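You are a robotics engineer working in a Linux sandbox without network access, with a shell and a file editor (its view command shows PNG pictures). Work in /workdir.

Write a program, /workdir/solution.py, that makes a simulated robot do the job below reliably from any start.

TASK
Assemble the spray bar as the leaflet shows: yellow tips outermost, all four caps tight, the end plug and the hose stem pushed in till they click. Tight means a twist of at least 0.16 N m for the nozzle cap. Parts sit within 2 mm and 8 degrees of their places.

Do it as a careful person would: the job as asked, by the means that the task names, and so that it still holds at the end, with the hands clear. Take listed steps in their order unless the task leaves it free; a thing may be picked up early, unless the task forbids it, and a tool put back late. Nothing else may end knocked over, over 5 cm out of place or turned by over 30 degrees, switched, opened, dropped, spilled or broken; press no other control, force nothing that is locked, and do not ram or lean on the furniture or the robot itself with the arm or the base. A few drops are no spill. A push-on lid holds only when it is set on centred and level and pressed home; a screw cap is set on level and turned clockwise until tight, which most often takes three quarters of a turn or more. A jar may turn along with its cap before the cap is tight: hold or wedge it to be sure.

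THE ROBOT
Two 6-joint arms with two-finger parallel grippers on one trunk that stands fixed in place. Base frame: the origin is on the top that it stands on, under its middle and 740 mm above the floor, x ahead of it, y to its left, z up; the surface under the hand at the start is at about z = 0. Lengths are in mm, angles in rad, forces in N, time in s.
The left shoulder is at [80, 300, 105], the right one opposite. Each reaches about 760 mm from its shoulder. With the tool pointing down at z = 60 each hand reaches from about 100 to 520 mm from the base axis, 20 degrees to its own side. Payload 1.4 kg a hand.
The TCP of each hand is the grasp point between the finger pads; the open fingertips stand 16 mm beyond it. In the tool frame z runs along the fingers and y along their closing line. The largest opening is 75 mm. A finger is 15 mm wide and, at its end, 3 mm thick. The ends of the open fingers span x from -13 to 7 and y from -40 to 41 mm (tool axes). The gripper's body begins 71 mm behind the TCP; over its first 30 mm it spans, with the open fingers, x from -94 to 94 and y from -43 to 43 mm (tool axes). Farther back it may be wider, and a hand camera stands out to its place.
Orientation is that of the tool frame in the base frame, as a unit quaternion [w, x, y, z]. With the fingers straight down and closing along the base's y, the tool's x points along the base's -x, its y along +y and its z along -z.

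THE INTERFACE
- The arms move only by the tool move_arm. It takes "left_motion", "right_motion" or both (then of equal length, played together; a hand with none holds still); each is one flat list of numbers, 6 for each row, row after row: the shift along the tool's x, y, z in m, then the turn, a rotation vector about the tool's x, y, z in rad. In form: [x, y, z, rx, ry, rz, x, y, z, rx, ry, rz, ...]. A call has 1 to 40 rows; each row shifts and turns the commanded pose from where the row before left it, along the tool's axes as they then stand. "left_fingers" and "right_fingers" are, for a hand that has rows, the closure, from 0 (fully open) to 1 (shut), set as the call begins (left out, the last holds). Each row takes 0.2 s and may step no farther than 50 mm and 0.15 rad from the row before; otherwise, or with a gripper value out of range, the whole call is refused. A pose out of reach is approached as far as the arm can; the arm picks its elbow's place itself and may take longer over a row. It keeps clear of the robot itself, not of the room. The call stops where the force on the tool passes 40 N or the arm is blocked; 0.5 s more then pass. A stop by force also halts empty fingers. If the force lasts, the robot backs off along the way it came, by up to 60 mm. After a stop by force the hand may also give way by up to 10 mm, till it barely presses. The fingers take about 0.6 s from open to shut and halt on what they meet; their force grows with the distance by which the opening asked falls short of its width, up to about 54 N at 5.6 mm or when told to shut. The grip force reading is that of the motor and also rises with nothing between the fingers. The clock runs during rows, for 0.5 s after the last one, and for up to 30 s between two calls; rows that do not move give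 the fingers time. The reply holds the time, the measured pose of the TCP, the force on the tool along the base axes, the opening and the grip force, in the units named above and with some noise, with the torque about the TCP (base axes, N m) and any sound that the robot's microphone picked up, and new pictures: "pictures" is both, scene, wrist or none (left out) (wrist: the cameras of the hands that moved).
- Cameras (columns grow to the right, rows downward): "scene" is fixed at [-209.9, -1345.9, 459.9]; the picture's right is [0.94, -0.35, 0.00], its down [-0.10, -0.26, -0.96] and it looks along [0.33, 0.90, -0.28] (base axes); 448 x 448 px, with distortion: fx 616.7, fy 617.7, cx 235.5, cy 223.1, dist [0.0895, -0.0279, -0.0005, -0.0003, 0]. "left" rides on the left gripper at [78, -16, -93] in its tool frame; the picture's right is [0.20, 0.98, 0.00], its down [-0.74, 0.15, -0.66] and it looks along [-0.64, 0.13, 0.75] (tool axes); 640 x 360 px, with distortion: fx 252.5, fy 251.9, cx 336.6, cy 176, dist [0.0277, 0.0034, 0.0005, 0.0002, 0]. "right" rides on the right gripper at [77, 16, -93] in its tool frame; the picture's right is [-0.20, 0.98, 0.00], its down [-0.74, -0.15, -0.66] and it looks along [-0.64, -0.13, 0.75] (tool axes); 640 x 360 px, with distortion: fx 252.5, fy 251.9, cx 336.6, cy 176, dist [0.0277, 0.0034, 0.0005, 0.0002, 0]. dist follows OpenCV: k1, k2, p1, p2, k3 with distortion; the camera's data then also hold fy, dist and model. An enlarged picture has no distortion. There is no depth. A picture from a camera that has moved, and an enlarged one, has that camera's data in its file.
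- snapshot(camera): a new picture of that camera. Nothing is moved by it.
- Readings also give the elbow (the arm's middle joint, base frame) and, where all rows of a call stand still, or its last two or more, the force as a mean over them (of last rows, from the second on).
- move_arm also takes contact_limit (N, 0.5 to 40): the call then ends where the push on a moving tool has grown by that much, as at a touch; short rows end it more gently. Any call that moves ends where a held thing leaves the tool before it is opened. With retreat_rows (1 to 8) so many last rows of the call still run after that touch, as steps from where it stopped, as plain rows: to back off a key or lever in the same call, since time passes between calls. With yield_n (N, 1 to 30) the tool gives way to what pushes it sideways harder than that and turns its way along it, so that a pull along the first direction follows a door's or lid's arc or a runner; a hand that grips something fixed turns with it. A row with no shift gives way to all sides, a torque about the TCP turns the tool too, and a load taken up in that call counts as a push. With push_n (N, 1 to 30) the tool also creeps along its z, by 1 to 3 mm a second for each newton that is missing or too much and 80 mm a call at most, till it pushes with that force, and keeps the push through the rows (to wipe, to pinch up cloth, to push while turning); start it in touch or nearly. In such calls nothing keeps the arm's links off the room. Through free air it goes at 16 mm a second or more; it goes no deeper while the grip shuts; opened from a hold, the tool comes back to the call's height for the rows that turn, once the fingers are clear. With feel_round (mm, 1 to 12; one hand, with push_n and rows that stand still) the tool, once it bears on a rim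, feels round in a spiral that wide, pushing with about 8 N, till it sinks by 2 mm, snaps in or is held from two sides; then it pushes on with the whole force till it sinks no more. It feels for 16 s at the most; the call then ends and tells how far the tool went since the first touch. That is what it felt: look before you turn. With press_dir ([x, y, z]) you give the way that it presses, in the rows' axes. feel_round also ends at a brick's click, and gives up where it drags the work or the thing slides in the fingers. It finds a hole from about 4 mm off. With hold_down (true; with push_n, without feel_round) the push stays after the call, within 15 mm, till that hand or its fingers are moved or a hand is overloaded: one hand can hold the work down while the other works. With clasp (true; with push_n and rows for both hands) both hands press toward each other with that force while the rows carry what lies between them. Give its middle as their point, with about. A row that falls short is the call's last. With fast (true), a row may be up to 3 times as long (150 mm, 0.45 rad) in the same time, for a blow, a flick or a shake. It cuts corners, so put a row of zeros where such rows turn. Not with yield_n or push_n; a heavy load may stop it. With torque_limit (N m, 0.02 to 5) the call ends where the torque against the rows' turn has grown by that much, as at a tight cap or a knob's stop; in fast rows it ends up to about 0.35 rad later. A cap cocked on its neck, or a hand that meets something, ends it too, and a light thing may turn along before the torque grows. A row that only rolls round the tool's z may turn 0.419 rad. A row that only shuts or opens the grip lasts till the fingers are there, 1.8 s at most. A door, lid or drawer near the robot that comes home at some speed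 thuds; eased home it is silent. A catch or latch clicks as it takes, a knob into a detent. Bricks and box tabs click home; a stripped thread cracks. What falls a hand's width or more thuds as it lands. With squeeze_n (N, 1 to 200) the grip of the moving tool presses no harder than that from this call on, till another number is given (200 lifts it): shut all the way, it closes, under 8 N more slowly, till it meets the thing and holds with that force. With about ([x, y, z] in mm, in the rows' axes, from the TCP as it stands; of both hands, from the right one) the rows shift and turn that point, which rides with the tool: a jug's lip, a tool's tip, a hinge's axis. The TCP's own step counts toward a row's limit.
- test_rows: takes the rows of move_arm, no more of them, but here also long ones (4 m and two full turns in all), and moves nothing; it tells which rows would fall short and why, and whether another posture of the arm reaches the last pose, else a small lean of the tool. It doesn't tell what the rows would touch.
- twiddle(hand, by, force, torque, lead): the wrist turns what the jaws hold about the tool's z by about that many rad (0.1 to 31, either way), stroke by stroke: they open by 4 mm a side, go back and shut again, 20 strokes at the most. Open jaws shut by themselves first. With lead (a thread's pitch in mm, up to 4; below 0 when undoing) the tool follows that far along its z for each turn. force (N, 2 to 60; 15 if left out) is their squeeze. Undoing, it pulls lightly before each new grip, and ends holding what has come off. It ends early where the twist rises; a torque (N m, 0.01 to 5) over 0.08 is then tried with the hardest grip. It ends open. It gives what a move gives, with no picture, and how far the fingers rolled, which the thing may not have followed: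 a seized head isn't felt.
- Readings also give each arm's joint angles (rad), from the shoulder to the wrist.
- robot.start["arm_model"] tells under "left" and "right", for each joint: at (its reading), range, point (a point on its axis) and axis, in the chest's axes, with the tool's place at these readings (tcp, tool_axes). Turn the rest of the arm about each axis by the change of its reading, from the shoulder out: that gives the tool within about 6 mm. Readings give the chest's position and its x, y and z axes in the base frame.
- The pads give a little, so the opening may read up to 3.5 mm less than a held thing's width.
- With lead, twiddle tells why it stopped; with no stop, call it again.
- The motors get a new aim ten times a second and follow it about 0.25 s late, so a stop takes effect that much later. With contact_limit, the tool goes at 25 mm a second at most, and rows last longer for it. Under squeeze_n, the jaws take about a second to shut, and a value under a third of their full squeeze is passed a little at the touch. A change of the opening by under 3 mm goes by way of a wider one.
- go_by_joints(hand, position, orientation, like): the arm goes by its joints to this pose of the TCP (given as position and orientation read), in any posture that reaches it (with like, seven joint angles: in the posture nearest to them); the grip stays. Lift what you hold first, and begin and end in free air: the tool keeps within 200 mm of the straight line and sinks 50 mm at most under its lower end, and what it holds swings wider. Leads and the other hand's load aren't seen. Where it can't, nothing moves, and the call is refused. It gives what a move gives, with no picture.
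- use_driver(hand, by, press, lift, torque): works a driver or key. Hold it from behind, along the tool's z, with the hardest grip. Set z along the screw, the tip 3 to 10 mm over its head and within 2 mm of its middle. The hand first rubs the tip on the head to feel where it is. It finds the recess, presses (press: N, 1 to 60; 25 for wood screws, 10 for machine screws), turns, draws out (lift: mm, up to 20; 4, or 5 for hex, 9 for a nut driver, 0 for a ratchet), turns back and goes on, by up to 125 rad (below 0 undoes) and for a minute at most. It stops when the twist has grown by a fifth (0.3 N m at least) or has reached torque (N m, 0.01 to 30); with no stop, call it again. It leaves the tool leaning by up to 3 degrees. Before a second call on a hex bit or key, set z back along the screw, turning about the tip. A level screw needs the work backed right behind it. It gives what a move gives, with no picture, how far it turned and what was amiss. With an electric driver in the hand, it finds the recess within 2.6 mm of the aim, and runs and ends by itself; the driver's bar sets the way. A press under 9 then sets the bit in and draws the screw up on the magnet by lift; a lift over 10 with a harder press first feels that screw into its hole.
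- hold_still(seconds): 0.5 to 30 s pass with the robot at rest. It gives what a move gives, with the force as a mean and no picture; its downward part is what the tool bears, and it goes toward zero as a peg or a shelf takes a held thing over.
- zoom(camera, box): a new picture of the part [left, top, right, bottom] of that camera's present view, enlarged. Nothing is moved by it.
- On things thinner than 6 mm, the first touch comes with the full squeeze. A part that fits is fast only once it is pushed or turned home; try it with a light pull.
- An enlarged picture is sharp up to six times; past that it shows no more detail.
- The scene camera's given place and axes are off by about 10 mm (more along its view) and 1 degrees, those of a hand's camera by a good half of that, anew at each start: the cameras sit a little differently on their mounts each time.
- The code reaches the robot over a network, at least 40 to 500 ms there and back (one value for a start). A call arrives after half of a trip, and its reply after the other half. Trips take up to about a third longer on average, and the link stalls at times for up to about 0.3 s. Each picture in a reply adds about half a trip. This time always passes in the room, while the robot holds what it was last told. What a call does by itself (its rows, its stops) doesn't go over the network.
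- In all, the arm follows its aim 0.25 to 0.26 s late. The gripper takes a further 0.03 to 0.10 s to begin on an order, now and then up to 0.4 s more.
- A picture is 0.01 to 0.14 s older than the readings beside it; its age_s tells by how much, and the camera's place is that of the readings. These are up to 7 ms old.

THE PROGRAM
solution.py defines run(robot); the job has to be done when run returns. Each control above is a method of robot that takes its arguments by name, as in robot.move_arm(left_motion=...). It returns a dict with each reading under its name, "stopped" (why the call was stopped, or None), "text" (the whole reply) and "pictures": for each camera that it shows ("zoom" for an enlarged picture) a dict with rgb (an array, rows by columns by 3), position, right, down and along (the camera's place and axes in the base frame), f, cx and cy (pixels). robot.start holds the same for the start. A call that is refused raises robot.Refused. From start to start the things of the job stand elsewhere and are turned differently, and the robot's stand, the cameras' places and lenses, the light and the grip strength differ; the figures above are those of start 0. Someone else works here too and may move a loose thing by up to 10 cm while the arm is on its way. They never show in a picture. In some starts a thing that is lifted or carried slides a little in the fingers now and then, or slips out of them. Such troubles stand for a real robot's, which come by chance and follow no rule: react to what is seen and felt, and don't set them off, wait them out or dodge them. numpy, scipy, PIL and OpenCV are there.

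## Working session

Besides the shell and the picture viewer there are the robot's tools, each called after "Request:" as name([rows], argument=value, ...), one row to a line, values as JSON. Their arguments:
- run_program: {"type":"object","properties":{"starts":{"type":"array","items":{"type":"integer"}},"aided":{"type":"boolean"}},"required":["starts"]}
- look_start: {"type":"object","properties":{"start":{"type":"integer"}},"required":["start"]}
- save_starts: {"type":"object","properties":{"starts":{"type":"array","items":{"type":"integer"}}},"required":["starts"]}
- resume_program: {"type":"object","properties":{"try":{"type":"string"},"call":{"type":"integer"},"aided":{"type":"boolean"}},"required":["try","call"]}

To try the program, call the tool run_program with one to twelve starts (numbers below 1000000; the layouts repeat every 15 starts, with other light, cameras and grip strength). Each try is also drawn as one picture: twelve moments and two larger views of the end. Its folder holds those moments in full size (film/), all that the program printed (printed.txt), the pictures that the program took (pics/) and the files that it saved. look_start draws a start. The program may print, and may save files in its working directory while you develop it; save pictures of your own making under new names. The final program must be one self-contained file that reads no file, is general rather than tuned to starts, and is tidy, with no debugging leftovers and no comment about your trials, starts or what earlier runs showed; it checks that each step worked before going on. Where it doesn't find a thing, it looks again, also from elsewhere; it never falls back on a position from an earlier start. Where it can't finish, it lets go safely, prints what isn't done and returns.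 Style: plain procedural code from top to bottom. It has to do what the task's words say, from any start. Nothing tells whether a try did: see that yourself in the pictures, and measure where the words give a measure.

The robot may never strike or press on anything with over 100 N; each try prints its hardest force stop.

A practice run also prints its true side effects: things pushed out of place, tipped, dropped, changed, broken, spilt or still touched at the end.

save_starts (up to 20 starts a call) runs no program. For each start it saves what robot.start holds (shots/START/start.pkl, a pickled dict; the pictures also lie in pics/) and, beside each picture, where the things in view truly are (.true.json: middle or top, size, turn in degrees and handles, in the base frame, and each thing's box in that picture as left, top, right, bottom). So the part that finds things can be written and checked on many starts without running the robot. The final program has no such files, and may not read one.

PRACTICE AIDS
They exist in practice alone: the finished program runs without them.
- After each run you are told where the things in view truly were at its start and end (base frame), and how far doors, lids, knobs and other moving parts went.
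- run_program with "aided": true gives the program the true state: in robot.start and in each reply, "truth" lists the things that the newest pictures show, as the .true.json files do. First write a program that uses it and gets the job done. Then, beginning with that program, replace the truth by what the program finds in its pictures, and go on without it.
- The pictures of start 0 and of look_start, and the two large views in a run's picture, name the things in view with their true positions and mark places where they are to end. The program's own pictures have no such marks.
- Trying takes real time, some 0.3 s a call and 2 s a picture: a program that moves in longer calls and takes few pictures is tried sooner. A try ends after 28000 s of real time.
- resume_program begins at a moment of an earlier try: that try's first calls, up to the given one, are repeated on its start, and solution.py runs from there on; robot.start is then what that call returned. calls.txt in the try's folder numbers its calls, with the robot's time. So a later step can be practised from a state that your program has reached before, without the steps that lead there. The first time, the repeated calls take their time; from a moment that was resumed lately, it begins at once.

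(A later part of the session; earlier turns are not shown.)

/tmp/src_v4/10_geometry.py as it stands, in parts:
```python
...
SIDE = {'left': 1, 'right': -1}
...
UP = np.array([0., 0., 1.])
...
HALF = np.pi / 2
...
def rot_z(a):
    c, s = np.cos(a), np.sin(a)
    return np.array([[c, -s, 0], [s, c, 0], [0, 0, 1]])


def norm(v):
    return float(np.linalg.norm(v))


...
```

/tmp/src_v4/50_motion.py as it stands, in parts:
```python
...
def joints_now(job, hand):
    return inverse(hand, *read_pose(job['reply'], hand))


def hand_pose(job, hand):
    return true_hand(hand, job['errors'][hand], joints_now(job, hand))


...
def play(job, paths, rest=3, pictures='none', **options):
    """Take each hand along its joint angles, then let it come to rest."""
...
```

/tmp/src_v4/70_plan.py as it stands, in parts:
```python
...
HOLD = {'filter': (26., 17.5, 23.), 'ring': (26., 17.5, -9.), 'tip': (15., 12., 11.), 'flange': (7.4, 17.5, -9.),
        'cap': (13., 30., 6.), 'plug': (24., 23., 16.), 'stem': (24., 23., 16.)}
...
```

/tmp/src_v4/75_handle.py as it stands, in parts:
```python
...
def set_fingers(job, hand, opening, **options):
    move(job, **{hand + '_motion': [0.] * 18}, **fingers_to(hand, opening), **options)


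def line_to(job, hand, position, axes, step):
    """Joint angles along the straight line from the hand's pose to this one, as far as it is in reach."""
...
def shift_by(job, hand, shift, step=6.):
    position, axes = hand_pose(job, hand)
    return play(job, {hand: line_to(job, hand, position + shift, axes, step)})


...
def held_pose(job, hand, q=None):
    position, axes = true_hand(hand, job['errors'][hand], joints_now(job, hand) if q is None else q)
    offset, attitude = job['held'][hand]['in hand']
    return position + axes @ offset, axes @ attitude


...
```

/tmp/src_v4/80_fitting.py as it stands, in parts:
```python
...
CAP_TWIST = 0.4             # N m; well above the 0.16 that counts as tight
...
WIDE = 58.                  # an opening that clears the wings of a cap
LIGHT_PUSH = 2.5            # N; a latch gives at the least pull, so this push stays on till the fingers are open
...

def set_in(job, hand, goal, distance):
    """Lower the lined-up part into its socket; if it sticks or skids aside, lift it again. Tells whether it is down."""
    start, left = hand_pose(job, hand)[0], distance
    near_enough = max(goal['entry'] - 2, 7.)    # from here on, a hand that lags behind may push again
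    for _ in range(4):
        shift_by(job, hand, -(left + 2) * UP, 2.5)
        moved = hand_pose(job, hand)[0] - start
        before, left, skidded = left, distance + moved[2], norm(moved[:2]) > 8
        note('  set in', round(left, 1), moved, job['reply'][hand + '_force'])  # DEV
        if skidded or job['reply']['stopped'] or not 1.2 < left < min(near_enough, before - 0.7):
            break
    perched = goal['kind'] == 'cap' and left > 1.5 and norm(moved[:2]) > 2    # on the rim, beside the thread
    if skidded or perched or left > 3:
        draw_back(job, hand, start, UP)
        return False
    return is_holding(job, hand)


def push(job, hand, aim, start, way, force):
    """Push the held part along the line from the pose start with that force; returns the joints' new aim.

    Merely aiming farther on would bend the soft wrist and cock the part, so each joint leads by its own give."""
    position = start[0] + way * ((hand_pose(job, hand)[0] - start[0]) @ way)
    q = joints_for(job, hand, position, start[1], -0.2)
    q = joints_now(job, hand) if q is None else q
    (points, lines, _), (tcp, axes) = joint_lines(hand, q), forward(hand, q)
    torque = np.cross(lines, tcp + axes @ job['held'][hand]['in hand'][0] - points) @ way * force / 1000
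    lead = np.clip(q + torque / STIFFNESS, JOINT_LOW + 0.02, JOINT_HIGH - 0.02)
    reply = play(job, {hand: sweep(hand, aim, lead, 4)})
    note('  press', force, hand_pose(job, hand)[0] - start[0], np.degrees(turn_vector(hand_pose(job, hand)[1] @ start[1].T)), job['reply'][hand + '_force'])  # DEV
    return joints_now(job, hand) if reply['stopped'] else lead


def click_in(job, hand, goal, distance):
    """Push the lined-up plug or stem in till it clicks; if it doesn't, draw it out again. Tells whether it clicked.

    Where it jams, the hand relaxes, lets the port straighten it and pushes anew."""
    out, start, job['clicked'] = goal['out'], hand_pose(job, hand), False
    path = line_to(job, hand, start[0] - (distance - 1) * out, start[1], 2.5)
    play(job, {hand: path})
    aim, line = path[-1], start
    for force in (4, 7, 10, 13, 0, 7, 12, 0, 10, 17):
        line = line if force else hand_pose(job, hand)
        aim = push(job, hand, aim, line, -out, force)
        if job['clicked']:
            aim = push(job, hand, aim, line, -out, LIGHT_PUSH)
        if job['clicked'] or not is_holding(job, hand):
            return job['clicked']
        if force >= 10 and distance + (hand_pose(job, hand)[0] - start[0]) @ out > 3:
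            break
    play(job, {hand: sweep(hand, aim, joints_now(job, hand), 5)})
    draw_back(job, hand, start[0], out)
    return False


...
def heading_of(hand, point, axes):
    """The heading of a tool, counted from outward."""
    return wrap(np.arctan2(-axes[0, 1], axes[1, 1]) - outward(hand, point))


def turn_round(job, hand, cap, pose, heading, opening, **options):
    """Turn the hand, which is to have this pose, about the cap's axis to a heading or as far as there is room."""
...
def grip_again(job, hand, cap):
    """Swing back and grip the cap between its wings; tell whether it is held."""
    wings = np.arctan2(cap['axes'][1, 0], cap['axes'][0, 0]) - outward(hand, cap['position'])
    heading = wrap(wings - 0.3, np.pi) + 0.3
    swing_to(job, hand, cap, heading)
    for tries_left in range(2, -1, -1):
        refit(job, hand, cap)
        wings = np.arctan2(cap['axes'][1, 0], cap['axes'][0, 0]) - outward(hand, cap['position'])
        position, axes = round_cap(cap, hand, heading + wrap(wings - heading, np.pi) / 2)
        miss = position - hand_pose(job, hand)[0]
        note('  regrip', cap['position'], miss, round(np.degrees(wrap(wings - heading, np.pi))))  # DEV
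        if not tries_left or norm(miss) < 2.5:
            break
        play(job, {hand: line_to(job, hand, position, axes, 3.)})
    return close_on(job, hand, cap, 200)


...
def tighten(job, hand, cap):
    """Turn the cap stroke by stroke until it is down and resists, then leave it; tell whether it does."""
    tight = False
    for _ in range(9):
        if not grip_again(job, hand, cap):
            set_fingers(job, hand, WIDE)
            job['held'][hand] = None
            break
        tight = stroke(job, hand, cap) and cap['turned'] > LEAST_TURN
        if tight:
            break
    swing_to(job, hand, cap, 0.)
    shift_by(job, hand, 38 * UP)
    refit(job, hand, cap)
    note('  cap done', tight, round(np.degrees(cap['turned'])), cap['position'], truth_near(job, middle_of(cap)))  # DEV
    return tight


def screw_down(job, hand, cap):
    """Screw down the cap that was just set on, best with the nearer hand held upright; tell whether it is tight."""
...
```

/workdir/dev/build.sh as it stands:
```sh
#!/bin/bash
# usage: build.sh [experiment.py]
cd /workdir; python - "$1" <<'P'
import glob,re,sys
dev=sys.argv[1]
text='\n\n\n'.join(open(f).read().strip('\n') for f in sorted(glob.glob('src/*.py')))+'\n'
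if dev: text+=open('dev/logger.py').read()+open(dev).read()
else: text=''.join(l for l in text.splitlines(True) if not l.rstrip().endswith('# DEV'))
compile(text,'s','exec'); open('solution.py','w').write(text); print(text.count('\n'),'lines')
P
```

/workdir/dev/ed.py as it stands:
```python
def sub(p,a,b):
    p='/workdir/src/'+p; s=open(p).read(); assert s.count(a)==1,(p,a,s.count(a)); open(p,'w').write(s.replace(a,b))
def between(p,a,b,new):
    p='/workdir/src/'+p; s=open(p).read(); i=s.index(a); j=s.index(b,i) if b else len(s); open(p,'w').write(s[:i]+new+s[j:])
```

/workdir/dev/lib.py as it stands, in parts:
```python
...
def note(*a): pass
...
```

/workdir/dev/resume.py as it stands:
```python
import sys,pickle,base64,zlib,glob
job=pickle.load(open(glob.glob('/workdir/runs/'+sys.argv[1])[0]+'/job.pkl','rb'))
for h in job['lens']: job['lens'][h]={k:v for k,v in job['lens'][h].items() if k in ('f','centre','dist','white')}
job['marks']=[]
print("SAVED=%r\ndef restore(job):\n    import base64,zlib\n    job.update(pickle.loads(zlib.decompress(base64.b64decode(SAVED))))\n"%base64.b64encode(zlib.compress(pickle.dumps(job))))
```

```bash
cd /workdir && cat src/75_handle.py
```

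```text
# ---------------------------------------------------------------- moving one hand

def fingers_to(hand, opening):
    return {hand + '_fingers': float(np.clip(1 - opening / 75, 0, 1))}


def set_fingers(job, hand, opening, **options):
    move(job, **{hand + '_motion': [0.] * 18}, **fingers_to(hand, opening), **options)


def line_to(job, hand, position, axes, step):
    """Joint angles along the straight line from the hand's pose to this one, as far as it is in reach."""
    start, start_axes = hand_pose(job, hand)
    swing = turn_vector(axes @ start_axes.T)
    shares = np.linspace(0, 1, int(max(norm(position - start) / step, norm(swing) / 0.1)) + 2)[1:]
    path = [joints_for(job, hand, start + share * (position - start), turn(share * swing) @ start_axes, -0.15)
            for share in shares]
    return [joints_now(job, hand), *itertools.takewhile(lambda q: q is not None, path)]


def shift_by(job, hand, shift, step=6.):
    position, axes = hand_pose(job, hand)
    return play(job, {hand: line_to(job, hand, position + shift, axes, step)})


def run_up(job, hand, position, axes, way):
    """Joint angles that end at the pose with every joint moving as it will along way: no slack is left to take up."""
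    goal, behind = (joints_for(job, hand, position - back * way, axes, -0.1) for back in (0, 8))
    if goal is None or behind is None:
        return None
    stretch = np.where(goal - behind < -0.001, -1, 1) * np.maximum(np.abs(goal - behind), 0.013)
    return [goal - share * stretch for share in (1, 1, 0.6, 0.3, 0.1, 0)]


def approach(job, hand, position, axes, way):
    """Go to a pose close by."""
    tail = run_up(job, hand, position, axes, way)
    if tail:
        play(job, {hand: sweep(hand, joints_now(job, hand), tail[0]) + tail[1:]})


def is_at(job, hand, q):
    return np.abs(joints_now(job, hand) - q).max() < 0.1


def park(job, hand):
    """Take a hand out of the other one's way; a move that ends early, at a joint's end, is taken up again."""
    for _ in range(3):
        if not is_at(job, hand, sided(hand, PARKED)):
            play(job, {hand: way_to(job, hand, sided(hand, PARKED), job['reply'][hand + '_width'])})


def travel(job, hand, position, axes, way, opening=None, onward=0.):
    """Go to a pose from anywhere, provided that the hand can then go onward along way; tell whether it got there."""
    park(job, OTHER[hand])
    tail, last = run_up(job, hand, position, axes, way), joints_for(job, hand, position + onward * way, axes, -0.1)
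    if tail is None or last is None:
        return False
    for _ in range(3):
        path = way_to(job, hand, tail[0], max(job['reply'][hand + '_width'], opening or 0)) + tail[1:]
        if clears_body(job, hand, path + [last]):
            play(job, {hand: path}, **(fingers_to(hand, opening) if opening else {}))
            if is_at(job, hand, tail[-1]):
                return True
        elif is_at(job, hand, sided(hand, PARKED)):
            break
        else:
            park(job, hand)
    note('REFUSED', position, last)  # DEV
    job['refused'][hand].append(last)
    return False


# ---------------------------------------------------------------- taking and letting go

RISE = 25.    # how far the hand rises from a part that it has let go


def is_holding(job, hand):
    part = job['held'][hand]
    return part is not None and HOLD[part['kind']][1] - 7 < job['reply'][hand + '_width'] < HOLD[part['kind']][1] + 14


def note_miss(job, hand, point):
    job['misses'].append((point, hand_pose(job, hand)[1]))
    note('MISS')  # DEV


def close_on(job, hand, part, squeeze):
    """Grip the part and note how it sits in the hand; tell whether the fingers met it."""
    set_fingers(job, hand, 0, squeeze_n=squeeze)
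    position, axes = relative(hand_pose(job, hand), (part['position'], part['axes']))
    if part['kind'] in ('filter', 'tip'):
        axes = axes @ rot_z(np.arctan2(-axes[1, 0], axes[1, 1]))
    part['in hand'] = position - [0, position[1] + HOLD[part['kind']][0] * axes[1, 2], 0], axes
    job['held'][hand] = part
    note('  gripped', job['reply'][hand + '_width'], job['reply'][hand + '_finger_force'], part['in hand'][0] + HOLD[part['kind']][0] * axes[:, 2])  # DEV
    return is_holding(job, hand)


def let_go(job, hand, rise=RISE):
    part = job['held'][hand]
    set_fingers(job, hand, max(job['reply'][hand + '_width'], HOLD[part['kind']][1]) + 12)
    job['held'][hand] = None
    shift_by(job, hand, rise * UP)


def take(job, part, plan):
    """From above the part: line up, go down, grip and lift. Tells whether the part is in the hand."""
    hand, grip = plan['hand'], (plan['spin'], plan['lean'], -0.5)
    position, axes = tool_on(part, *grip)
    rise = max(6., body_of(part)[:, 2].max() + 4 - (FINGER_END @ axes.T + position)[:, 2].min()) * UP
    for tries_left in range(4, -1, -1):
        position, axes = tool_on(part, *grip)
        approach(job, hand, position + rise, axes, -UP)
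        if not refit(job, hand, part):
            return False
        miss = tool_on(part, *grip)[0] - hand_pose(job, hand)[0]
        note('  pick miss', miss + rise)  # DEV
        if norm(miss[:2]) < (1.3 if tries_left > 1 else 2.5):
            break
    else:
        return False
    for _ in range(2):
        shift_by(job, hand, miss * UP, 3.)
        if not refit(job, hand, part):
            shift_by(job, hand, rise + 15 * UP)
            return False
        miss = tool_on(part, *grip)[0] - hand_pose(job, hand)[0]
        note('  at grip', miss)  # DEV
        if miss[2] > -1.5:
            break
    if close_on(job, hand, part, 30):
        shift_by(job, hand, 45 * UP)
    if not is_holding(job, hand):
        let_go(job, hand)
    return is_holding(job, hand)


def measure_held(job, view, part):
    """Measure how the part sits between the fingers, where it may have slid; tell whether it was made out."""
    hand, layers = view['hand'], layers_of(part['colour'])
    errors, fingers = job['errors'][hand], finger_shape(job['reply'][hand + '_width'])
    own = dict(view, place=CAMERA_PLACE[hand] + errors[MOUNT], axes=turn(errors[MOUNT_TURN]) @ camera_axes(hand))
    (position, axes), along = part['in hand'], HOLD[part['kind']][0]
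    fit = fit_shape(own, layers, position, axes, (1.5, 1., 1.5), (0.015, 0.02, 0.1), 3.5, fingers)
    if fit['match'] < 0.7:
        best = 1.15 * fit['match'] * fit['seen']
        for x, z, tilt in itertools.product((0, -6, 6), (0, -6, 6), (0, -0.3, 0.3)):
            turned = rot_y(tilt) @ axes
            slid = position + along * (axes[:, 2] - turned[:, 2]) + [x, 0, z]
            trial = fit_shape(own, layers, slid, turned, (4., 1., 4.), (0.03, 0.15, 0.2), 5., fingers)
            middle = trial['position'] + along * trial['axes'][:, 2]
            merit = trial['match'] * trial['seen'] * np.exp(-norm(middle - position - along * axes[:, 2]) / 40)
            if merit > best and -16 < middle[0] < 11 and -8 < middle[2] < 22:
                fit, best = trial, merit
    show(own, 'held', [(layers, fit)], fingers)  # DEV
    note('  held', fit['position'] - position, np.degrees(turn_vector(axes.T @ fit['axes'])), round(fit['match'], 2), round(fit['seen']))  # DEV
    if fit['match'] > 0.5:
        part['in hand'] = fit['position'], fit['axes']
    return fit['match'] > 0.5


def held_pose(job, hand, q=None):
    position, axes = true_hand(hand, job['errors'][hand], joints_now(job, hand) if q is None else q)
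    offset, attitude = job['held'][hand]['in hand']
    return position + axes @ offset, axes @ attitude


def carry(job, hand, goal):
    """Take the held part to where it waits before going in; tell whether it got there."""
    part = job['held'][hand]
    for least in (1., 1., 1., -2., -2.):
        cost, spin = best_setting(job, room(job, part), hand, part['kind'], goal, part['in hand'], least)
        waiting = setting_poses(goal, part['in hand'], spin)[2]
        if cost < np.inf and travel(job, hand, *waiting, -goal['out'], onward=goal['entry'] + 16):
            return is_holding(job, hand)
    return False


def lay_down(job, hand, goal):
    """Lower the held part onto the table under it and let go; one that is to stand is not pressed, lest it topple."""
    part = job['held'][hand]
    position, axes = hand_pose(job, hand)
    own, own_axes = held_pose(job, hand)
    swing = turn(np.cross(own_axes[:, 2], goal['axes'][:, 2]))
    approach(job, hand, goal['position'] + 8 * UP + swing @ (position - own), swing @ axes, -UP)
    own, own_axes = held_pose(job, hand)
    shift_by(job, hand, -(own[2] + lowest_point(part['kind'], own_axes) + (0 if is_upright(goal) else 2)) * UP, 2.5)
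    part['position'], part['axes'] = held_pose(job, hand)
    let_go(job, hand, 40.)
    note('laid down', part['position'], part['axes'][:, 2])  # DEV


def put_aside(job, hand):
    """Lay the held part on the nearest free spot that the hand can reach, in whichever way it can rest."""
    part, here = job['held'][hand], hand_pose(job, hand)[0]
    for tilt in RESTING_TILTS[part['kind']]:
        for goal in table_goals(job, part, tilt, here):
            if best_setting(job, room(job, part), hand, part['kind'], goal, part['in hand'], 4.)[0] < 6:
                if carry(job, hand, goal):
                    lay_down(job, hand, goal)
                return
```

```bash
cd /workdir && cat > dev/x_perch.py <<'P'

def state(job, tag):
    r = job['robot'].zoom(camera='right', box=[250,120,430,240])
    print(tag, hand_pose(job,'right')[0]-job['p0'], job['reply']['right_force'], [(t['name'][-3:], t['centre'], t['tilt'], t['foot_top_z']) for t in job['robot'].truth if abs(t['centre'][1]+21)<35 and abs(t['centre'][0]-340)<35 and 'filter' not in t['name']])
def main(job):
    hand='right'; job['p0']=hand_pose(job,hand)[0]
    job['held'][hand]={'kind':'cap','in hand':(np.array([0,0,22.]),np.eye(3))}
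    job['robot'].snapshot(camera='right'); state(job,'start')
    start=hand_pose(job,hand); aim=joints_now(job,hand)
    for force in (3,5,8):
        aim=push(job,hand,aim,start,-UP,force); job['robot'].snapshot(camera='right'); state(job,force)
P
dev/build.sh dev/x_perch.py
```

```text
2322 lines
```

Request:
resume_program(try="059_start232", call=403, aided=true)

```text
start 232: the program crashed; ended at 766 s after 0 calls; force stops 0; side effects: sb cap1 is still touched; picture: runs/062_start232/film.png
truly, at the start (base frame, mm): tip filter middle [463.0, -80.0, 15.0], turned -7.0 degrees; spray tip middle [430.0, -232.0, 11.0], turned 43.0 degrees; tip filter middle [274.0, -59.0, 15.0], turned -130.0 degrees; spray tip middle [248.0, 107.0, 11.0], turned 116.0 degrees; tip filter middle [127.0, -110.0, 15.0], turned -11.0 degrees; spray tip middle [293.0, -123.0, 11.0], turned -55.0 degrees; tip filter middle [122.0, 49.0, 15.0], turned -163.0 degrees; spray tip middle [61.0, -151.0, 11.0], turned 108.0 degrees; nozzle cap middle [462.0, 285.0, 11.0], turned -74.0 degrees; nozzle cap middle [163.0, -37.0, 11.0], turned 130.0 degrees; nozzle cap middle [281.0, -378.0, 11.0], turned -95.0 degrees; nozzle cap middle [510.0, -412.0, 11.0], turned 69.0 degrees; end plug middle [242.0, 258.0, 10.0], turned -88.0 degrees; hose stem middle [510.0, -279.0, 10.0], turned 162.0 degrees; spray bar leaflet middle [610.0, -17.0, 133.0], turned -92.0 degrees
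truly, at the end (base frame, mm): spray tip middle [340.0, -177.0, 89.0], turned -151.0 degrees; spray tip middle [340.0, -21.0, 89.0], turned -138.0 degrees; spray tip middle [340.0, -99.0, 89.0], turned 65.0 degrees; spray tip middle [340.0, 57.0, 89.0], turned 48.0 degrees; nozzle cap middle [340.0, 57.0, 79.0], turned -44.0 degrees; nozzle cap middle [339.0, -21.0, 87.0], turned 105.0 degrees; nozzle cap middle [340.0, -99.0, 79.0], turned 14.0 degrees; nozzle cap middle [340.0, -177.0, 79.0], turned 31.0 degrees; end plug middle [242.0, 258.0, 10.0], turned -88.0 degrees; hose stem middle [510.0, -279.0, 10.0], turned 162.0 degrees; spray bar leaflet middle [610.0, -17.0, 133.0], turned -92.0 degrees
Traceback (most recent call last):
  File "solution.py", line 2292, in run
    robot=Log(robot); JOB[0]=dict(robot=robot); job=new_job(robot); JOB[0]=job
                                                    ~~~~~~~^^^^^^^
  File "solution.py", line 2235, in new_job
    mount={hand: relative(read_pose(start, hand), given_pose(start['pictures'][hand])) for hand in SIDE},
                                                             ~~~~~~~~~~~~~~~~~^^^^^^
KeyError: 'left'
```

```bash
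cd /workdir && cp /tmp/final_v3.py solution.py
```

```text
(no output)
```

```bash
cd /workdir && cat >> dev/x_perch.py <<'P'
_new_job=new_job
def new_job(robot):
    robot.start=dict(robot.start,pictures={h:robot.snapshot(camera=h)['pictures'][h] for h in SIDE})
    return _new_job(robot)
P
sed -i "s/job\['robot'\].snapshot(camera='right'); //g" dev/x_perch.py
dev/build.sh dev/x_perch.py
```

```text
2326 lines
```

Request:
resume_program(try="059_start232", call=403, aided=true)

```text
start 232: the program ran to its end; ended at 773 s after 9 calls; force stops 0; side effects: sb cap1 is still touched; picture: runs/063_start232/film.png
truly, at the start (base frame, mm): tip filter middle [463.0, -80.0, 15.0], turned -7.0 degrees; spray tip middle [430.0, -232.0, 11.0], turned 43.0 degrees; tip filter middle [274.0, -59.0, 15.0], turned -130.0 degrees; spray tip middle [248.0, 107.0, 11.0], turned 116.0 degrees; tip filter middle [127.0, -110.0, 15.0], turned -11.0 degrees; spray tip middle [293.0, -123.0, 11.0], turned -55.0 degrees; tip filter middle [122.0, 49.0, 15.0], turned -163.0 degrees; spray tip middle [61.0, -151.0, 11.0], turned 108.0 degrees; nozzle cap middle [462.0, 285.0, 11.0], turned -74.0 degrees; nozzle cap middle [163.0, -37.0, 11.0], turned 130.0 degrees; nozzle cap middle [281.0, -378.0, 11.0], turned -95.0 degrees; nozzle cap middle [510.0, -412.0, 11.0], turned 69.0 degrees; end plug middle [242.0, 258.0, 10.0], turned -88.0 degrees; hose stem middle [510.0, -279.0, 10.0], turned 162.0 degrees; spray bar leaflet middle [610.0, -17.0, 133.0], turned -92.0 degrees
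truly, at the end (base frame, mm): spray tip middle [340.0, -177.0, 89.0], turned -151.0 degrees; spray tip middle [340.0, -21.0, 89.0], turned -138.0 degrees; spray tip middle [340.0, -99.0, 89.0], turned 65.0 degrees; spray tip middle [340.0, 57.0, 89.0], turned 48.0 degrees; nozzle cap middle [340.0, 57.0, 79.0], turned -44.0 degrees; nozzle cap middle [340.0, -21.0, 84.0], turned 105.0 degrees; nozzle cap middle [340.0, -99.0, 79.0], turned 14.0 degrees; nozzle cap middle [340.0, -177.0, 79.0], turned 31.0 degrees; end plug middle [242.0, 258.0, 10.0], turned -88.0 degrees; hose stem middle [510.0, -279.0, 10.0], turned 162.0 degrees; spray bar leaflet middle [610.0, -17.0, 133.0], turned -92.0 degrees
start [0. 0. 0.] [1.2, 1.1, 0.0] [('tip', [340.0, -21.0, 89.0], 0, [78.0, 99.0]), ('cap', [339.0, -21.0, 87.0], 1, [76.0, 99.0])]
3 [ 0.2 -0.2 -3.3] [1.0, 1.0, 1.5] [('tip', [340.0, -21.0, 89.0], 0, [78.0, 99.0]), ('cap', [340.0, -21.0, 84.0], 0, [73.0, 95.0])]
5 [-0.1 -0.  -3.8] [1.2, 1.4, 6.6] [('tip', [340.0, -21.0, 89.0], 0, [78.0, 99.0]), ('cap', [340.0, -21.0, 84.0], 0, [73.0, 95.0])]
8 [-0.2 -0.1 -4.3] [1.3, 1.3, 9.1] [('tip', [340.0, -21.0, 89.0], 0, [78.0, 99.0]), ('cap', [340.0, -21.0, 84.0], 0, [73.0, 95.0])]
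```

```bash
cd /workdir && cp /tmp/final_v3.py solution.py
```

```text
(no output)
```

```bash
cd /workdir && python dev/resume.py '060_start232' > /tmp/saved.py && cat > /tmp/body.py <<'P'

def state(job, tag):
    job['robot'].zoom(camera='right', box=[200,90,480,250])
    print(tag, hand_pose(job,'right')[0]-job['p0'], job['reply']['right_force'], (job['reply']['stopped'] or '')[:60], [(t['name'][-3:], t['centre'], t['tilt']) for t in job['robot'].truth if abs(t['centre'][1]+21)<35 and abs(t['centre'][0]-340)<35 and 'filter' not in t['name']])
_new_job=new_job
def new_job(robot):
    robot.start=dict(robot.start,pictures={h:robot.snapshot(camera=h)['pictures'][h] for h in SIDE})
    return _new_job(robot)
def setup(job):
    restore(job); hand='right'; job['p0']=hand_pose(job,hand)[0]
    cap=[p for p in job['parts'] if (p['kind'],p['place'])==('cap',2)][0]
    job['held'][hand]=cap; cap['position'],cap['axes']=held_pose(job,hand); cap['turned']=0.
    state(job,'start'); return hand,cap
def turn1(job,hand,cap):
    position, axes = hand_pose(job, hand); first=heading_of(hand, cap['position'], axes)
    turn_round(job, hand, cap, (position - UP, axes), -HALF, HOLD['cap'][1], torque_limit=CAP_TWIST)
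    state(job,'turned %d'%np.degrees(first+HALF))
def pull(job,hand):
    position, axes = hand_pose(job, hand)
    play(job, {hand: line_to(job, hand, position + 14*UP, axes, 2.)}, contact_limit=8.)
    state(job,'pulled %.1f'%(hand_pose(job,hand)[0]-position)[2])
def press(job,hand):
    start=hand_pose(job,hand); aim=joints_now(job,hand)
    for force in (3,5,2.5):
        aim=push(job,hand,aim,start,-UP,force); state(job,force)
P
cat /tmp/saved.py /tmp/body.py > dev/x_a.py; cat >> dev/x_a.py <<'P'
def main(job):
    hand,cap=setup(job); turn1(job,hand,cap); pull(job,hand)
    shift_by(job,hand,30*UP,3.); state(job,'lifted')
P
cat /tmp/saved.py /tmp/body.py > dev/x_b.py; cat >> dev/x_b.py <<'P'
def main(job):
    hand,cap=setup(job); press(job,hand); turn1(job,hand,cap); pull(job,hand)
    set_fingers(job,hand,WIDE); state(job,'open')
P
dev/build.sh dev/x_a.py
```

```text
2344 lines
```

Request:
resume_program(try="059_start232", call=403, aided=true)

```text
start 232: the program ran to its end; ended at 777 s after 9 calls; force stops 0; side effects: sb cap1 is still touched; picture: runs/064_start232/film.png
truly, at the start (base frame, mm): tip filter middle [463.0, -80.0, 15.0], turned -7.0 degrees; spray tip middle [430.0, -232.0, 11.0], turned 43.0 degrees; tip filter middle [274.0, -59.0, 15.0], turned -130.0 degrees; spray tip middle [248.0, 107.0, 11.0], turned 116.0 degrees; tip filter middle [127.0, -110.0, 15.0], turned -11.0 degrees; spray tip middle [293.0, -123.0, 11.0], turned -55.0 degrees; tip filter middle [122.0, 49.0, 15.0], turned -163.0 degrees; spray tip middle [61.0, -151.0, 11.0], turned 108.0 degrees; nozzle cap middle [462.0, 285.0, 11.0], turned -74.0 degrees; nozzle cap middle [163.0, -37.0, 11.0], turned 130.0 degrees; nozzle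 cap middle [281.0, -378.0, 11.0], turned -95.0 degrees; nozzle cap middle [510.0, -412.0, 11.0], turned 69.0 degrees; end plug middle [242.0, 258.0, 10.0], turned -88.0 degrees; hose stem middle [510.0, -279.0, 10.0], turned 162.0 degrees; spray bar leaflet middle [610.0, -17.0, 133.0], turned -92.0 degrees
truly, at the end (base frame, mm): tip filter middle [340.0, -21.0, 69.0], turned -71.0 degrees; spray tip middle [340.0, -177.0, 89.0], turned -151.0 degrees; spray tip middle [340.0, -20.0, 89.0], turned -176.0 degrees; spray tip middle [340.0, -99.0, 89.0], turned 65.0 degrees; spray tip middle [340.0, 57.0, 89.0], turned 48.0 degrees; nozzle cap middle [340.0, 57.0, 79.0], turned -44.0 degrees; nozzle cap middle [337.0, -17.0, 119.0], turned -43.0 degrees; nozzle cap middle [340.0, -99.0, 79.0], turned 14.0 degrees; nozzle cap middle [340.0, -177.0, 79.0], turned 31.0 degrees; end plug middle [242.0, 258.0, 10.0], turned -88.0 degrees; hose stem middle [510.0, -279.0, 10.0], turned 162.0 degrees; spray bar leaflet middle [610.0, -17.0, 133.0], turned -92.0 degrees
start [0. 0. 0.] [1.2, 1.1, 0.0]  [('tip', [340.0, -21.0, 89.0], 0), ('cap', [339.0, -21.0, 87.0], 1)]
turned 148 [ 0.4  2.4 -0.5] [1.3, 1.1, 1.3]  [('tip', [339.0, -19.0, 90.0], 13), ('cap', [339.0, -17.0, 87.0], 1)]
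pulled 1.2 [0.1 1.1 0.6] [-5.1, -4.8, -2.0] stopped in row 4 (right hand): the force on the tool changed [('tip', [339.0, -19.0, 90.0], 11), ('cap', [338.0, -18.0, 88.0], 1)]
lifted [-0.6  1.5 31.6] [-1.4, -1.4, -1.2]  [('tip', [340.0, -20.0, 89.0], 0), ('cap', [337.0, -17.0, 119.0], 1)]
```

```bash
cd /workdir && dev/build.sh dev/x_b.py
```

```text
2344 lines
```

Request:
resume_program(try="059_start232", call=403, aided=true)

```text
start 232: the program ran to its end; ended at 781 s after 15 calls; force stops 0; side effects: none; picture: runs/065_start232/film.png
truly, at the start (base frame, mm): tip filter middle [463.0, -80.0, 15.0], turned -7.0 degrees; spray tip middle [430.0, -232.0, 11.0], turned 43.0 degrees; tip filter middle [274.0, -59.0, 15.0], turned -130.0 degrees; spray tip middle [248.0, 107.0, 11.0], turned 116.0 degrees; tip filter middle [127.0, -110.0, 15.0], turned -11.0 degrees; spray tip middle [293.0, -123.0, 11.0], turned -55.0 degrees; tip filter middle [122.0, 49.0, 15.0], turned -163.0 degrees; spray tip middle [61.0, -151.0, 11.0], turned 108.0 degrees; nozzle cap middle [462.0, 285.0, 11.0], turned -74.0 degrees; nozzle cap middle [163.0, -37.0, 11.0], turned 130.0 degrees; nozzle cap middle [281.0, -378.0, 11.0], turned -95.0 degrees; nozzle cap middle [510.0, -412.0, 11.0], turned 69.0 degrees; end plug middle [242.0, 258.0, 10.0], turned -88.0 degrees; hose stem middle [510.0, -279.0, 10.0], turned 162.0 degrees; spray bar leaflet middle [610.0, -17.0, 133.0], turned -92.0 degrees
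truly, at the end (base frame, mm): spray tip middle [340.0, -177.0, 89.0], turned -151.0 degrees; spray tip middle [340.0, -21.0, 89.0], turned -138.0 degrees; spray tip middle [340.0, -99.0, 89.0], turned 65.0 degrees; spray tip middle [340.0, 57.0, 89.0], turned 48.0 degrees; nozzle cap middle [340.0, 57.0, 79.0], turned -44.0 degrees; nozzle cap middle [340.0, -21.0, 83.0], turned -42.0 degrees; nozzle cap middle [340.0, -99.0, 79.0], turned 14.0 degrees; nozzle cap middle [340.0, -177.0, 79.0], turned 31.0 degrees; end plug middle [242.0, 258.0, 10.0], turned -88.0 degrees; hose stem middle [510.0, -279.0, 10.0], turned 162.0 degrees; spray bar leaflet middle [610.0, -17.0, 133.0], turned -92.0 degrees
start [0. 0. 0.] [1.2, 1.1, 0.0]  [('tip', [340.0, -21.0, 89.0], 0), ('cap', [339.0, -21.0, 87.0], 1)]
3 [ 0.3 -0.2 -3.3] [0.9, 0.8, 1.4]  [('tip', [340.0, -21.0, 89.0], 0), ('cap', [340.0, -21.0, 84.0], 0)]
5 [-0.1  0.1 -3.8] [2.7, 2.3, 5.2]  [('tip', [340.0, -21.0, 89.0], 0), ('cap', [340.0, -21.0, 84.0], 0)]
2.5 [ 0.2 -0.  -3.4] [-0.5, -1.0, 2.2]  [('tip', [340.0, -21.0, 89.0], 0), ('cap', [340.0, -21.0, 84.0], 0)]
turned 148 [ 0.9 -0.8 -5. ] [-1.1, -1.3, 1.9]  [('tip', [340.0, -21.0, 89.0], 0), ('cap', [340.0, -21.0, 83.0], 0)]
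pulled 0.5 [ 1.6 -1.2 -4.5] [0.7, 0.7, 1.1] stopped in row 5 (right hand): the force on the tool changed [('tip', [340.0, -21.0, 89.0], 0), ('cap', [340.0, -21.0, 83.0], 0)]
open [ 0.8 -1.8 -5.2] [0.6, 0.4, 0.6]  [('tip', [340.0, -21.0, 89.0], 0), ('cap', [340.0, -21.0, 83.0], 0)]
```

```bash
cd /workdir && cp /tmp/final_v3.py solution.py
```

```text
(no output)
```

```bash
cd /workdir && cat >> /tmp/body.py <<'P'
def pull(job,hand):
    position, axes = hand_pose(job, hand)
    shift_by(job,hand,10*UP,2.5)
    state(job,'pulled %.1f'%(hand_pose(job,hand)[0]-position)[2])
P
cat /tmp/saved.py /tmp/body.py > dev/x_a.py; cat >> dev/x_a.py <<'P'
def main(job):
    hand,cap=setup(job); press(job,hand); shift_by(job,hand,-UP); pull(job,hand)
    shift_by(job,hand,-5*UP,2.5); state(job,'down'); press(job,hand)
    for angle in (0.3,0.45,0.8):
        position, axes = hand_pose(job, hand); first=heading_of(hand, cap['position'], axes)
        turn_round(job, hand, cap, (position - UP, axes), first-angle, HOLD['cap'][1], torque_limit=CAP_TWIST)
        state(job,'turned %.2f'%angle); pull(job,hand); shift_by(job,hand,-9*UP,2.5); state(job,'down')
P
dev/build.sh dev/x_a.py
```

```text
2352 lines
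```

Request:
resume_program(try="059_start232", call=403, aided=true)

```text
start 232: the program ran to its end; ended at 804 s after 38 calls; force stops 0; side effects: sb cap1 is still touched; picture: runs/066_start232/film.png
truly, at the start (base frame, mm): tip filter middle [463.0, -80.0, 15.0], turned -7.0 degrees; spray tip middle [430.0, -232.0, 11.0], turned 43.0 degrees; tip filter middle [274.0, -59.0, 15.0], turned -130.0 degrees; spray tip middle [248.0, 107.0, 11.0], turned 116.0 degrees; tip filter middle [127.0, -110.0, 15.0], turned -11.0 degrees; spray tip middle [293.0, -123.0, 11.0], turned -55.0 degrees; tip filter middle [122.0, 49.0, 15.0], turned -163.0 degrees; spray tip middle [61.0, -151.0, 11.0], turned 108.0 degrees; nozzle cap middle [462.0, 285.0, 11.0], turned -74.0 degrees; nozzle cap middle [163.0, -37.0, 11.0], turned 130.0 degrees; nozzle cap middle [281.0, -378.0, 11.0], turned -95.0 degrees; nozzle cap middle [510.0, -412.0, 11.0], turned 69.0 degrees; end plug middle [242.0, 258.0, 10.0], turned -88.0 degrees; hose stem middle [510.0, -279.0, 10.0], turned 162.0 degrees; spray bar leaflet middle [610.0, -17.0, 133.0], turned -92.0 degrees
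truly, at the end (base frame, mm): spray tip middle [340.0, -177.0, 89.0], turned -151.0 degrees; spray tip middle [340.0, -21.0, 89.0], turned -138.0 degrees; spray tip middle [340.0, -99.0, 89.0], turned 65.0 degrees; spray tip middle [340.0, 57.0, 89.0], turned 48.0 degrees; nozzle cap middle [340.0, 57.0, 79.0], turned -44.0 degrees; nozzle cap middle [340.0, -21.0, 84.0], turned 18.0 degrees; nozzle cap middle [340.0, -99.0, 79.0], turned 14.0 degrees; nozzle cap middle [340.0, -177.0, 79.0], turned 31.0 degrees; end plug middle [242.0, 258.0, 10.0], turned -88.0 degrees; hose stem middle [510.0, -279.0, 10.0], turned 162.0 degrees; spray bar leaflet middle [610.0, -17.0, 133.0], turned -92.0 degrees
start [0. 0. 0.] [1.2, 1.1, 0.0]  [('tip', [340.0, -21.0, 89.0], 0), ('cap', [339.0, -21.0, 87.0], 1)]
3 [ 0.3 -0.2 -3.3] [0.9, 0.8, 1.4]  [('tip', [340.0, -21.0, 89.0], 0), ('cap', [340.0, -21.0, 84.0], 0)]
5 [-0.1  0.1 -3.8] [2.7, 2.3, 5.2]  [('tip', [340.0, -21.0, 89.0], 0), ('cap', [340.0, -21.0, 84.0], 0)]
2.5 [ 0.2 -0.  -3.4] [-0.5, -1.0, 2.2]  [('tip', [340.0, -21.0, 89.0], 0), ('cap', [340.0, -21.0, 84.0], 0)]
pulled 0.4 [-0.4  0.2 -3.1] [-0.9, -1.9, -1.9]  [('tip', [340.0, -21.0, 89.0], 0), ('cap', [340.0, -21.0, 84.0], 0)]
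down [-0.3  0.2 -3.1] [2.7, 1.6, 2.6]  [('tip', [340.0, -21.0, 89.0], 0), ('cap', [340.0, -21.0, 84.0], 0)]
3 [-0.4  0.3 -3.6] [1.1, 0.9, 5.0]  [('tip', [340.0, -21.0, 89.0], 0), ('cap', [340.0, -21.0, 84.0], 0)]
5 [-0.3  0.  -4. ] [0.0, -0.4, 5.5]  [('tip', [340.0, -21.0, 89.0], 0), ('cap', [340.0, -21.0, 84.0], 0)]
2.5 [-0.2  0.2 -3.6] [0.8, 1.7, 4.6]  [('tip', [340.0, -21.0, 89.0], 0), ('cap', [340.0, -21.0, 84.0], 0)]
turned 0.30 [ 0.   0.3 -4. ] [-0.6, -1.1, 2.9]  [('tip', [340.0, -21.0, 89.0], 0), ('cap', [340.0, -21.0, 84.0], 0)]
pulled 0.5 [ 0.4 -0.  -3.4] [-1.8, -2.2, -1.0]  [('tip', [340.0, -21.0, 89.0], 0), ('cap', [340.0, -21.0, 84.0], 0)]
down [ 0.5  0.3 -3.8] [2.4, 1.0, 4.8]  [('tip', [340.0, -21.0, 89.0], 0), ('cap', [340.0, -21.0, 84.0], 0)]
turned 0.45 [ 0.5  0.3 -4.3] [-0.7, -0.7, 3.5]  [('tip', [340.0, -21.0, 89.0], 0), ('cap', [340.0, -21.0, 84.0], 0)]
pulled 0.6 [ 0.4 -0.5 -3.6] [-1.4, -2.2, -2.3]  [('tip', [340.0, -21.0, 89.0], 0), ('cap', [340.0, -21.0, 84.0], 0)]
down [ 1.   0.  -3.8] [3.4, 4.3, 5.1]  [('tip', [340.0, -21.0, 89.0], 0), ('cap', [340.0, -21.0, 84.0], 0)]
turned 0.80 [ 1.3 -0.5 -4.7] [-1.9, -0.6, 3.5]  [('tip', [340.0, -21.0, 89.0], 0), ('cap', [340.0, -21.0, 84.0], 0)]
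pulled 0.6 [ 1.1 -1.  -4.1] [-0.7, -2.1, -1.5]  [('tip', [340.0, -21.0, 89.0], 0), ('cap', [340.0, -21.0, 84.0], 0)]
down [ 1.2  0.1 -4.3] [2.5, 2.5, 5.6]  [('tip', [340.0, -21.0, 89.0], 0), ('cap', [340.0, -21.0, 84.0], 0)]
```

```bash
cd /workdir && cp /tmp/final_v3.py solution.py; python - <<'P'
import glob,re,numpy as np
v=[]
for f in glob.glob('/workdir/runs/0[3-6]*/notes.txt'):
    L=open(f).read().splitlines(); flag=False
    for l in L:
        if 'set in' in l: flag=True
        elif 'stroke' in l and flag: v.append(int(l.split()[2])); flag=False
print(sorted(v))
P
```

```text
[0, 38, 40, 46, 55, 55, 59, 72, 82, 84, 84, 85, 86, 86, 87, 87, 87, 88, 88, 88, 89, 89, 89, 90, 90, 90, 91, 93, 94, 94, 94, 94, 94, 95, 95, 95, 96, 96, 96, 96, 97, 97, 98, 99, 99, 99, 99, 99, 99, 99, 101, 101, 101, 102, 105, 110, 110, 115, 123, 124, 128, 130, 132, 132, 134, 139, 139, 140, 143, 144, 148, 156, 157, 158, 159, 161]
```

```bash
cd /workdir && python - <<'P'
exec(open('dev/ed.py').read())
f='src/80_fitting.py'
t=open(f).read()
a=t.index('def set_in('); b=t.index('def push('); c=t.index('def click_in(')
set_in,push=t[a:b],t[b:c]
press='''def press_down(job, hand):
    """Press the held cap onto the start of its thread, and leave a light push on for the turn that follows."""
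    start, aim = hand_pose(job, hand), joints_now(job, hand)
    for force in (3., 5., LIGHT_PUSH):
        aim = push(job, hand, aim, start, -UP, force)


'''
set_in=set_in.replace('''    perched = goal''','''    if goal['kind'] == 'cap' and left < 5 and not skidded:
        press_down(job, hand)
        moved = hand_pose(job, hand)[0] - start
        left = distance + moved[2]
        note('  set in', round(left, 1), moved, job['reply'][hand + '_force'])  # DEV
    perched = goal''')
t=t[:a]+push+press+set_in+t[c:]
t=t.replace('''            break
        tight = stroke(job, hand, cap) and''','''            break
        if cap['turned'] < np.pi:
            press_down(job, hand)
        tight = stroke(job, hand, cap) and''')
t=t.replace('''        if not tries_left or norm(miss) < 2.5:
            break
        play(job, {hand: line_to(job, hand, position, axes, 3.)})''','''        if not tries_left or norm(miss) < (1.5 if cap['turned'] < np.pi else 2.5):
            break
        play(job, {hand: line_to(job, hand, position, axes, 3.)})''')
open(f,'w').write(t)
P
cat /tmp/saved.py /tmp/body.py > dev/x_a.py; cat >> dev/x_a.py <<'P'
_stroke=stroke
def stroke(job,hand,cap):
    state(job,'before'); r=_stroke(job,hand,cap); state(job,'after %d %s'%(np.degrees(cap['turned']),r)); return r
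def main(job):
    hand,cap=setup(job); cap['axes']=rot_z(np.radians(105)); print(screw_down(job,hand,cap))
P
dev/build.sh dev/x_a.py
```

```text
2364 lines
```

Request:
resume_program(try="059_start232", call=403, aided=true)

```text
start 232: the program ran to its end; ended at 861 s after 51 calls; force stops 0; side effects: none; picture: runs/067_start232/film.png
truly, at the start (base frame, mm): tip filter middle [463.0, -80.0, 15.0], turned -7.0 degrees; spray tip middle [430.0, -232.0, 11.0], turned 43.0 degrees; tip filter middle [274.0, -59.0, 15.0], turned -130.0 degrees; spray tip middle [248.0, 107.0, 11.0], turned 116.0 degrees; tip filter middle [127.0, -110.0, 15.0], turned -11.0 degrees; spray tip middle [293.0, -123.0, 11.0], turned -55.0 degrees; tip filter middle [122.0, 49.0, 15.0], turned -163.0 degrees; spray tip middle [61.0, -151.0, 11.0], turned 108.0 degrees; nozzle cap middle [462.0, 285.0, 11.0], turned -74.0 degrees; nozzle cap middle [163.0, -37.0, 11.0], turned 130.0 degrees; nozzle cap middle [281.0, -378.0, 11.0], turned -95.0 degrees; nozzle cap middle [510.0, -412.0, 11.0], turned 69.0 degrees; end plug middle [242.0, 258.0, 10.0], turned -88.0 degrees; hose stem middle [510.0, -279.0, 10.0], turned 162.0 degrees; spray bar leaflet middle [610.0, -17.0, 133.0], turned -92.0 degrees
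truly, at the end (base frame, mm): spray tip middle [340.0, -177.0, 89.0], turned -151.0 degrees; spray tip middle [340.0, -21.0, 89.0], turned -150.0 degrees; spray tip middle [340.0, -99.0, 89.0], turned 65.0 degrees; spray tip middle [340.0, 57.0, 89.0], turned 48.0 degrees; nozzle cap middle [340.0, 57.0, 79.0], turned -44.0 degrees; nozzle cap middle [340.0, -21.0, 79.0], turned -25.0 degrees; nozzle cap middle [340.0, -99.0, 79.0], turned 14.0 degrees; nozzle cap middle [340.0, -177.0, 79.0], turned 31.0 degrees; end plug middle [242.0, 258.0, 10.0], turned -88.0 degrees; hose stem middle [510.0, -279.0, 10.0], turned 162.0 degrees; spray bar leaflet middle [610.0, -17.0, 133.0], turned -92.0 degrees
start [0. 0. 0.] [1.2, 1.1, 0.0]  [('tip', [340.0, -21.0, 89.0], 0), ('cap', [339.0, -21.0, 87.0], 1)]
before [0. 0. 0.] [1.2, 1.1, 0.0]  [('tip', [340.0, -21.0, 89.0], 0), ('cap', [339.0, -21.0, 87.0], 1)]
after 148 False [-0.5  2.1 -1.3] [-0.6, -1.1, 0.2]  [('tip', [340.0, -18.0, 90.0], 16), ('cap', [340.0, -17.0, 86.0], 7)]
before [-0.1 -0.8 -1.8] [-2.4, -2.1, 0.3]  [('tip', [340.0, -21.0, 89.0], 0), ('cap', [340.0, -21.0, 84.0], 0)]
after 328 False [-0.8  1.6 -4.4] [-0.5, 0.9, 0.8]  [('tip', [340.0, -21.0, 89.0], 0), ('cap', [340.0, -21.0, 83.0], 0)]
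before [ 0.6 -1.9 -1. ] [0.3, 2.6, 0.6]  [('tip', [340.0, -21.0, 89.0], 0), ('cap', [340.0, -21.0, 83.0], 0)]
after 513 False [ 1.1 -2.3 -1.8] [-0.8, 0.0, -0.5]  [('tip', [340.0, -21.0, 89.0], 0), ('cap', [340.0, -21.0, 82.0], 0)]
before [ 0.4 -1.1 -2.8] [1.3, 0.1, 0.3]  [('tip', [340.0, -21.0, 89.0], 0), ('cap', [340.0, -21.0, 82.0], 0)]
after 704 False [-1.5  1.7 -4.5] [1.8, 0.9, 0.4]  [('tip', [340.0, -21.0, 89.0], 0), ('cap', [340.0, -21.0, 80.0], 0)]
before [ 0.2 -1.6 -4.9] [-1.7, -1.1, 0.3]  [('tip', [340.0, -21.0, 89.0], 0), ('cap', [340.0, -21.0, 80.0], 0)]
after 869 True [ 1.8 -1.8 -6.4] [-0.2, 1.6, 0.1]  [('tip', [340.0, -21.0, 89.0], 0), ('cap', [340.0, -21.0, 79.0], 0)]
True
```

```bash
cd /workdir && cp /tmp/final_v3.py solution.py; cut -c1-160 runs/067*/notes.txt | grep -v '>>'
```

```text
5   stroke 148 False [-0.07, 0.01, 0.01] [1.1, 1.1, 1.3] 29.2 None
9   regrip [331.4 -17.   73. ] [ 0.3 -0.2  3. ] 0
11   regrip [331.4 -17.   73. ] [1.1 0.1 0.1] 0
12   gripped 28.2 54.7 [ 0.   0.  10.5]
13   press 3.0 [-0.8  0.4 -0.3] [0.  0.1 0.1] [0.7, -0.2, 1.4]
14   press 5.0 [-0.7  0.2 -0.7] [-0.1  0.1  0.1] [1.7, 0.9, 4.9]
15   press 2.5 [-0.3 -0.1 -0.4] [-0.2  0.2  0. ] [-2.4, -2.1, 0.3]
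17   stroke 180 False [-0.11, -0.12, 0.05] [0.5, 0.1, 1.2] 28.2 None
21   regrip [330.9 -18.9  72.2] [ 0.1 -3.2  3.2] 6
23   regrip [331.5 -19.4  72.2] [ 0.6 -1.9  1.8] 9
25   regrip [331.7 -20.   72.1] [ 2.1  1.  -0. ] 16
26   gripped 28.5 54.8 [ 1.3  0.  11.7]
28   stroke 185 False [-0.29, 0.09, -0.01] [0.6, 2.0, 1.1] 28.4 None
32   regrip [330.6 -18.4  70.3] [-0.1  3.2 -2.1] 2
34   regrip [330.4 -17.9  70.2] [ 0.1  1.  -0.7] 2
35   gripped 29.0 55.2 [-0.3  0.  12. ]
37   stroke 191 False [-0.24, 0.13, 0.07] [3.0, 1.4, 0.9] 28.9 None
41   regrip [330.3 -18.5  69.5] [-0.7 -2.6 -0.9] 1
43   regrip [331.  -18.9  69.4] [2.  0.8 0. ] 1
44   gripped 29.1 55.1 [ 0.4  0.  10.6]
46   stroke 165 True [-0.33, 0.2, -0.06] [-0.4, -0.3, -0.4] 28.9 stopped in row 26 (right hand): the torque grew by the amount asked; the commanded pose is now 
51   cap done True 870 [332.5 -18.2  67.7] [('ay tip', [340, -21, 89], 0), ('le cap', [340, -21, 79], 0)]
```

```bash
cd /workdir && dev/build.sh && awk 'length>120' solution.py | head -3; grep -n -E "DEV|[^_]note\(|show\(|truth" solution.py | head; cp solution.py /tmp/final_v5.py; rm -rf /tmp/src_v5; cp -r src /tmp/src_v5; diff /tmp/final_v4.py solution.py
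```

```text
2251 lines
1833a1834,1854
> def push(job, hand, aim, start, way, force):
>     """Push the held part along the line from the pose start with that force; returns the joints' new aim.
> 
>     Merely aiming farther on would bend the soft wrist and cock the part, so each joint leads by its own give."""
>     position = start[0] + way * ((hand_pose(job, hand)[0] - start[0]) @ way)
>     q = joints_for(job, hand, position, start[1], -0.2)
>     q = joints_now(job, hand) if q is None else q
>     (points, lines, _), (tcp, axes) = joint_lines(hand, q), forward(hand, q)
>     torque = np.cross(lines, tcp + axes @ job['held'][hand]['in hand'][0] - points) @ way * force / 1000
>     lead = np.clip(q + torque / STIFFNESS, JOINT_LOW + 0.02, JOINT_HIGH - 0.02)
>     reply = play(job, {hand: sweep(hand, aim, lead, 4)})
>     return joints_now(job, hand) if reply['stopped'] else lead
> 
> 
> def press_down(job, hand):
>     """Press the held cap onto the start of its thread, and leave a light push on for the turn that follows."""
>     start, aim = hand_pose(job, hand), joints_now(job, hand)
>     for force in (3., 5., LIGHT_PUSH):
>         aim = push(job, hand, aim, start, -UP, force)
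> 
> 
1843a1865,1868
>     if goal['kind'] == 'cap' and left < 5 and not skidded:
>         press_down(job, hand)
>         moved = hand_pose(job, hand)[0] - start
>         left = distance + moved[2]
1851,1864d1875
< def push(job, hand, aim, start, way, force):
<     """Push the held part along the line from the pose start with that force; returns the joints' new aim.
< 
<     Merely aiming farther on would bend the soft wrist and cock the part, so each joint leads by its own give."""
<     position = start[0] + way * ((hand_pose(job, hand)[0] - start[0]) @ way)
<     q = joints_for(job, hand, position, start[1], -0.2)
<     q = joints_now(job, hand) if q is None else q
<     (points, lines, _), (tcp, axes) = joint_lines(hand, q), forward(hand, q)
<     torque = np.cross(lines, tcp + axes @ job['held'][hand]['in hand'][0] - points) @ way * force / 1000
<     lead = np.clip(q + torque / STIFFNESS, JOINT_LOW + 0.02, JOINT_HIGH - 0.02)
<     reply = play(job, {hand: sweep(hand, aim, lead, 4)})
<     return joints_now(job, hand) if reply['stopped'] else lead
< 
< 
2000c2011
<         if not tries_left or norm(miss) < 2.5:
---
>         if not tries_left or norm(miss) < (1.5 if cap['turned'] < np.pi else 2.5):
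2023a2035,2036
>         if cap['turned'] < np.pi:
>             press_down(job, hand)
```

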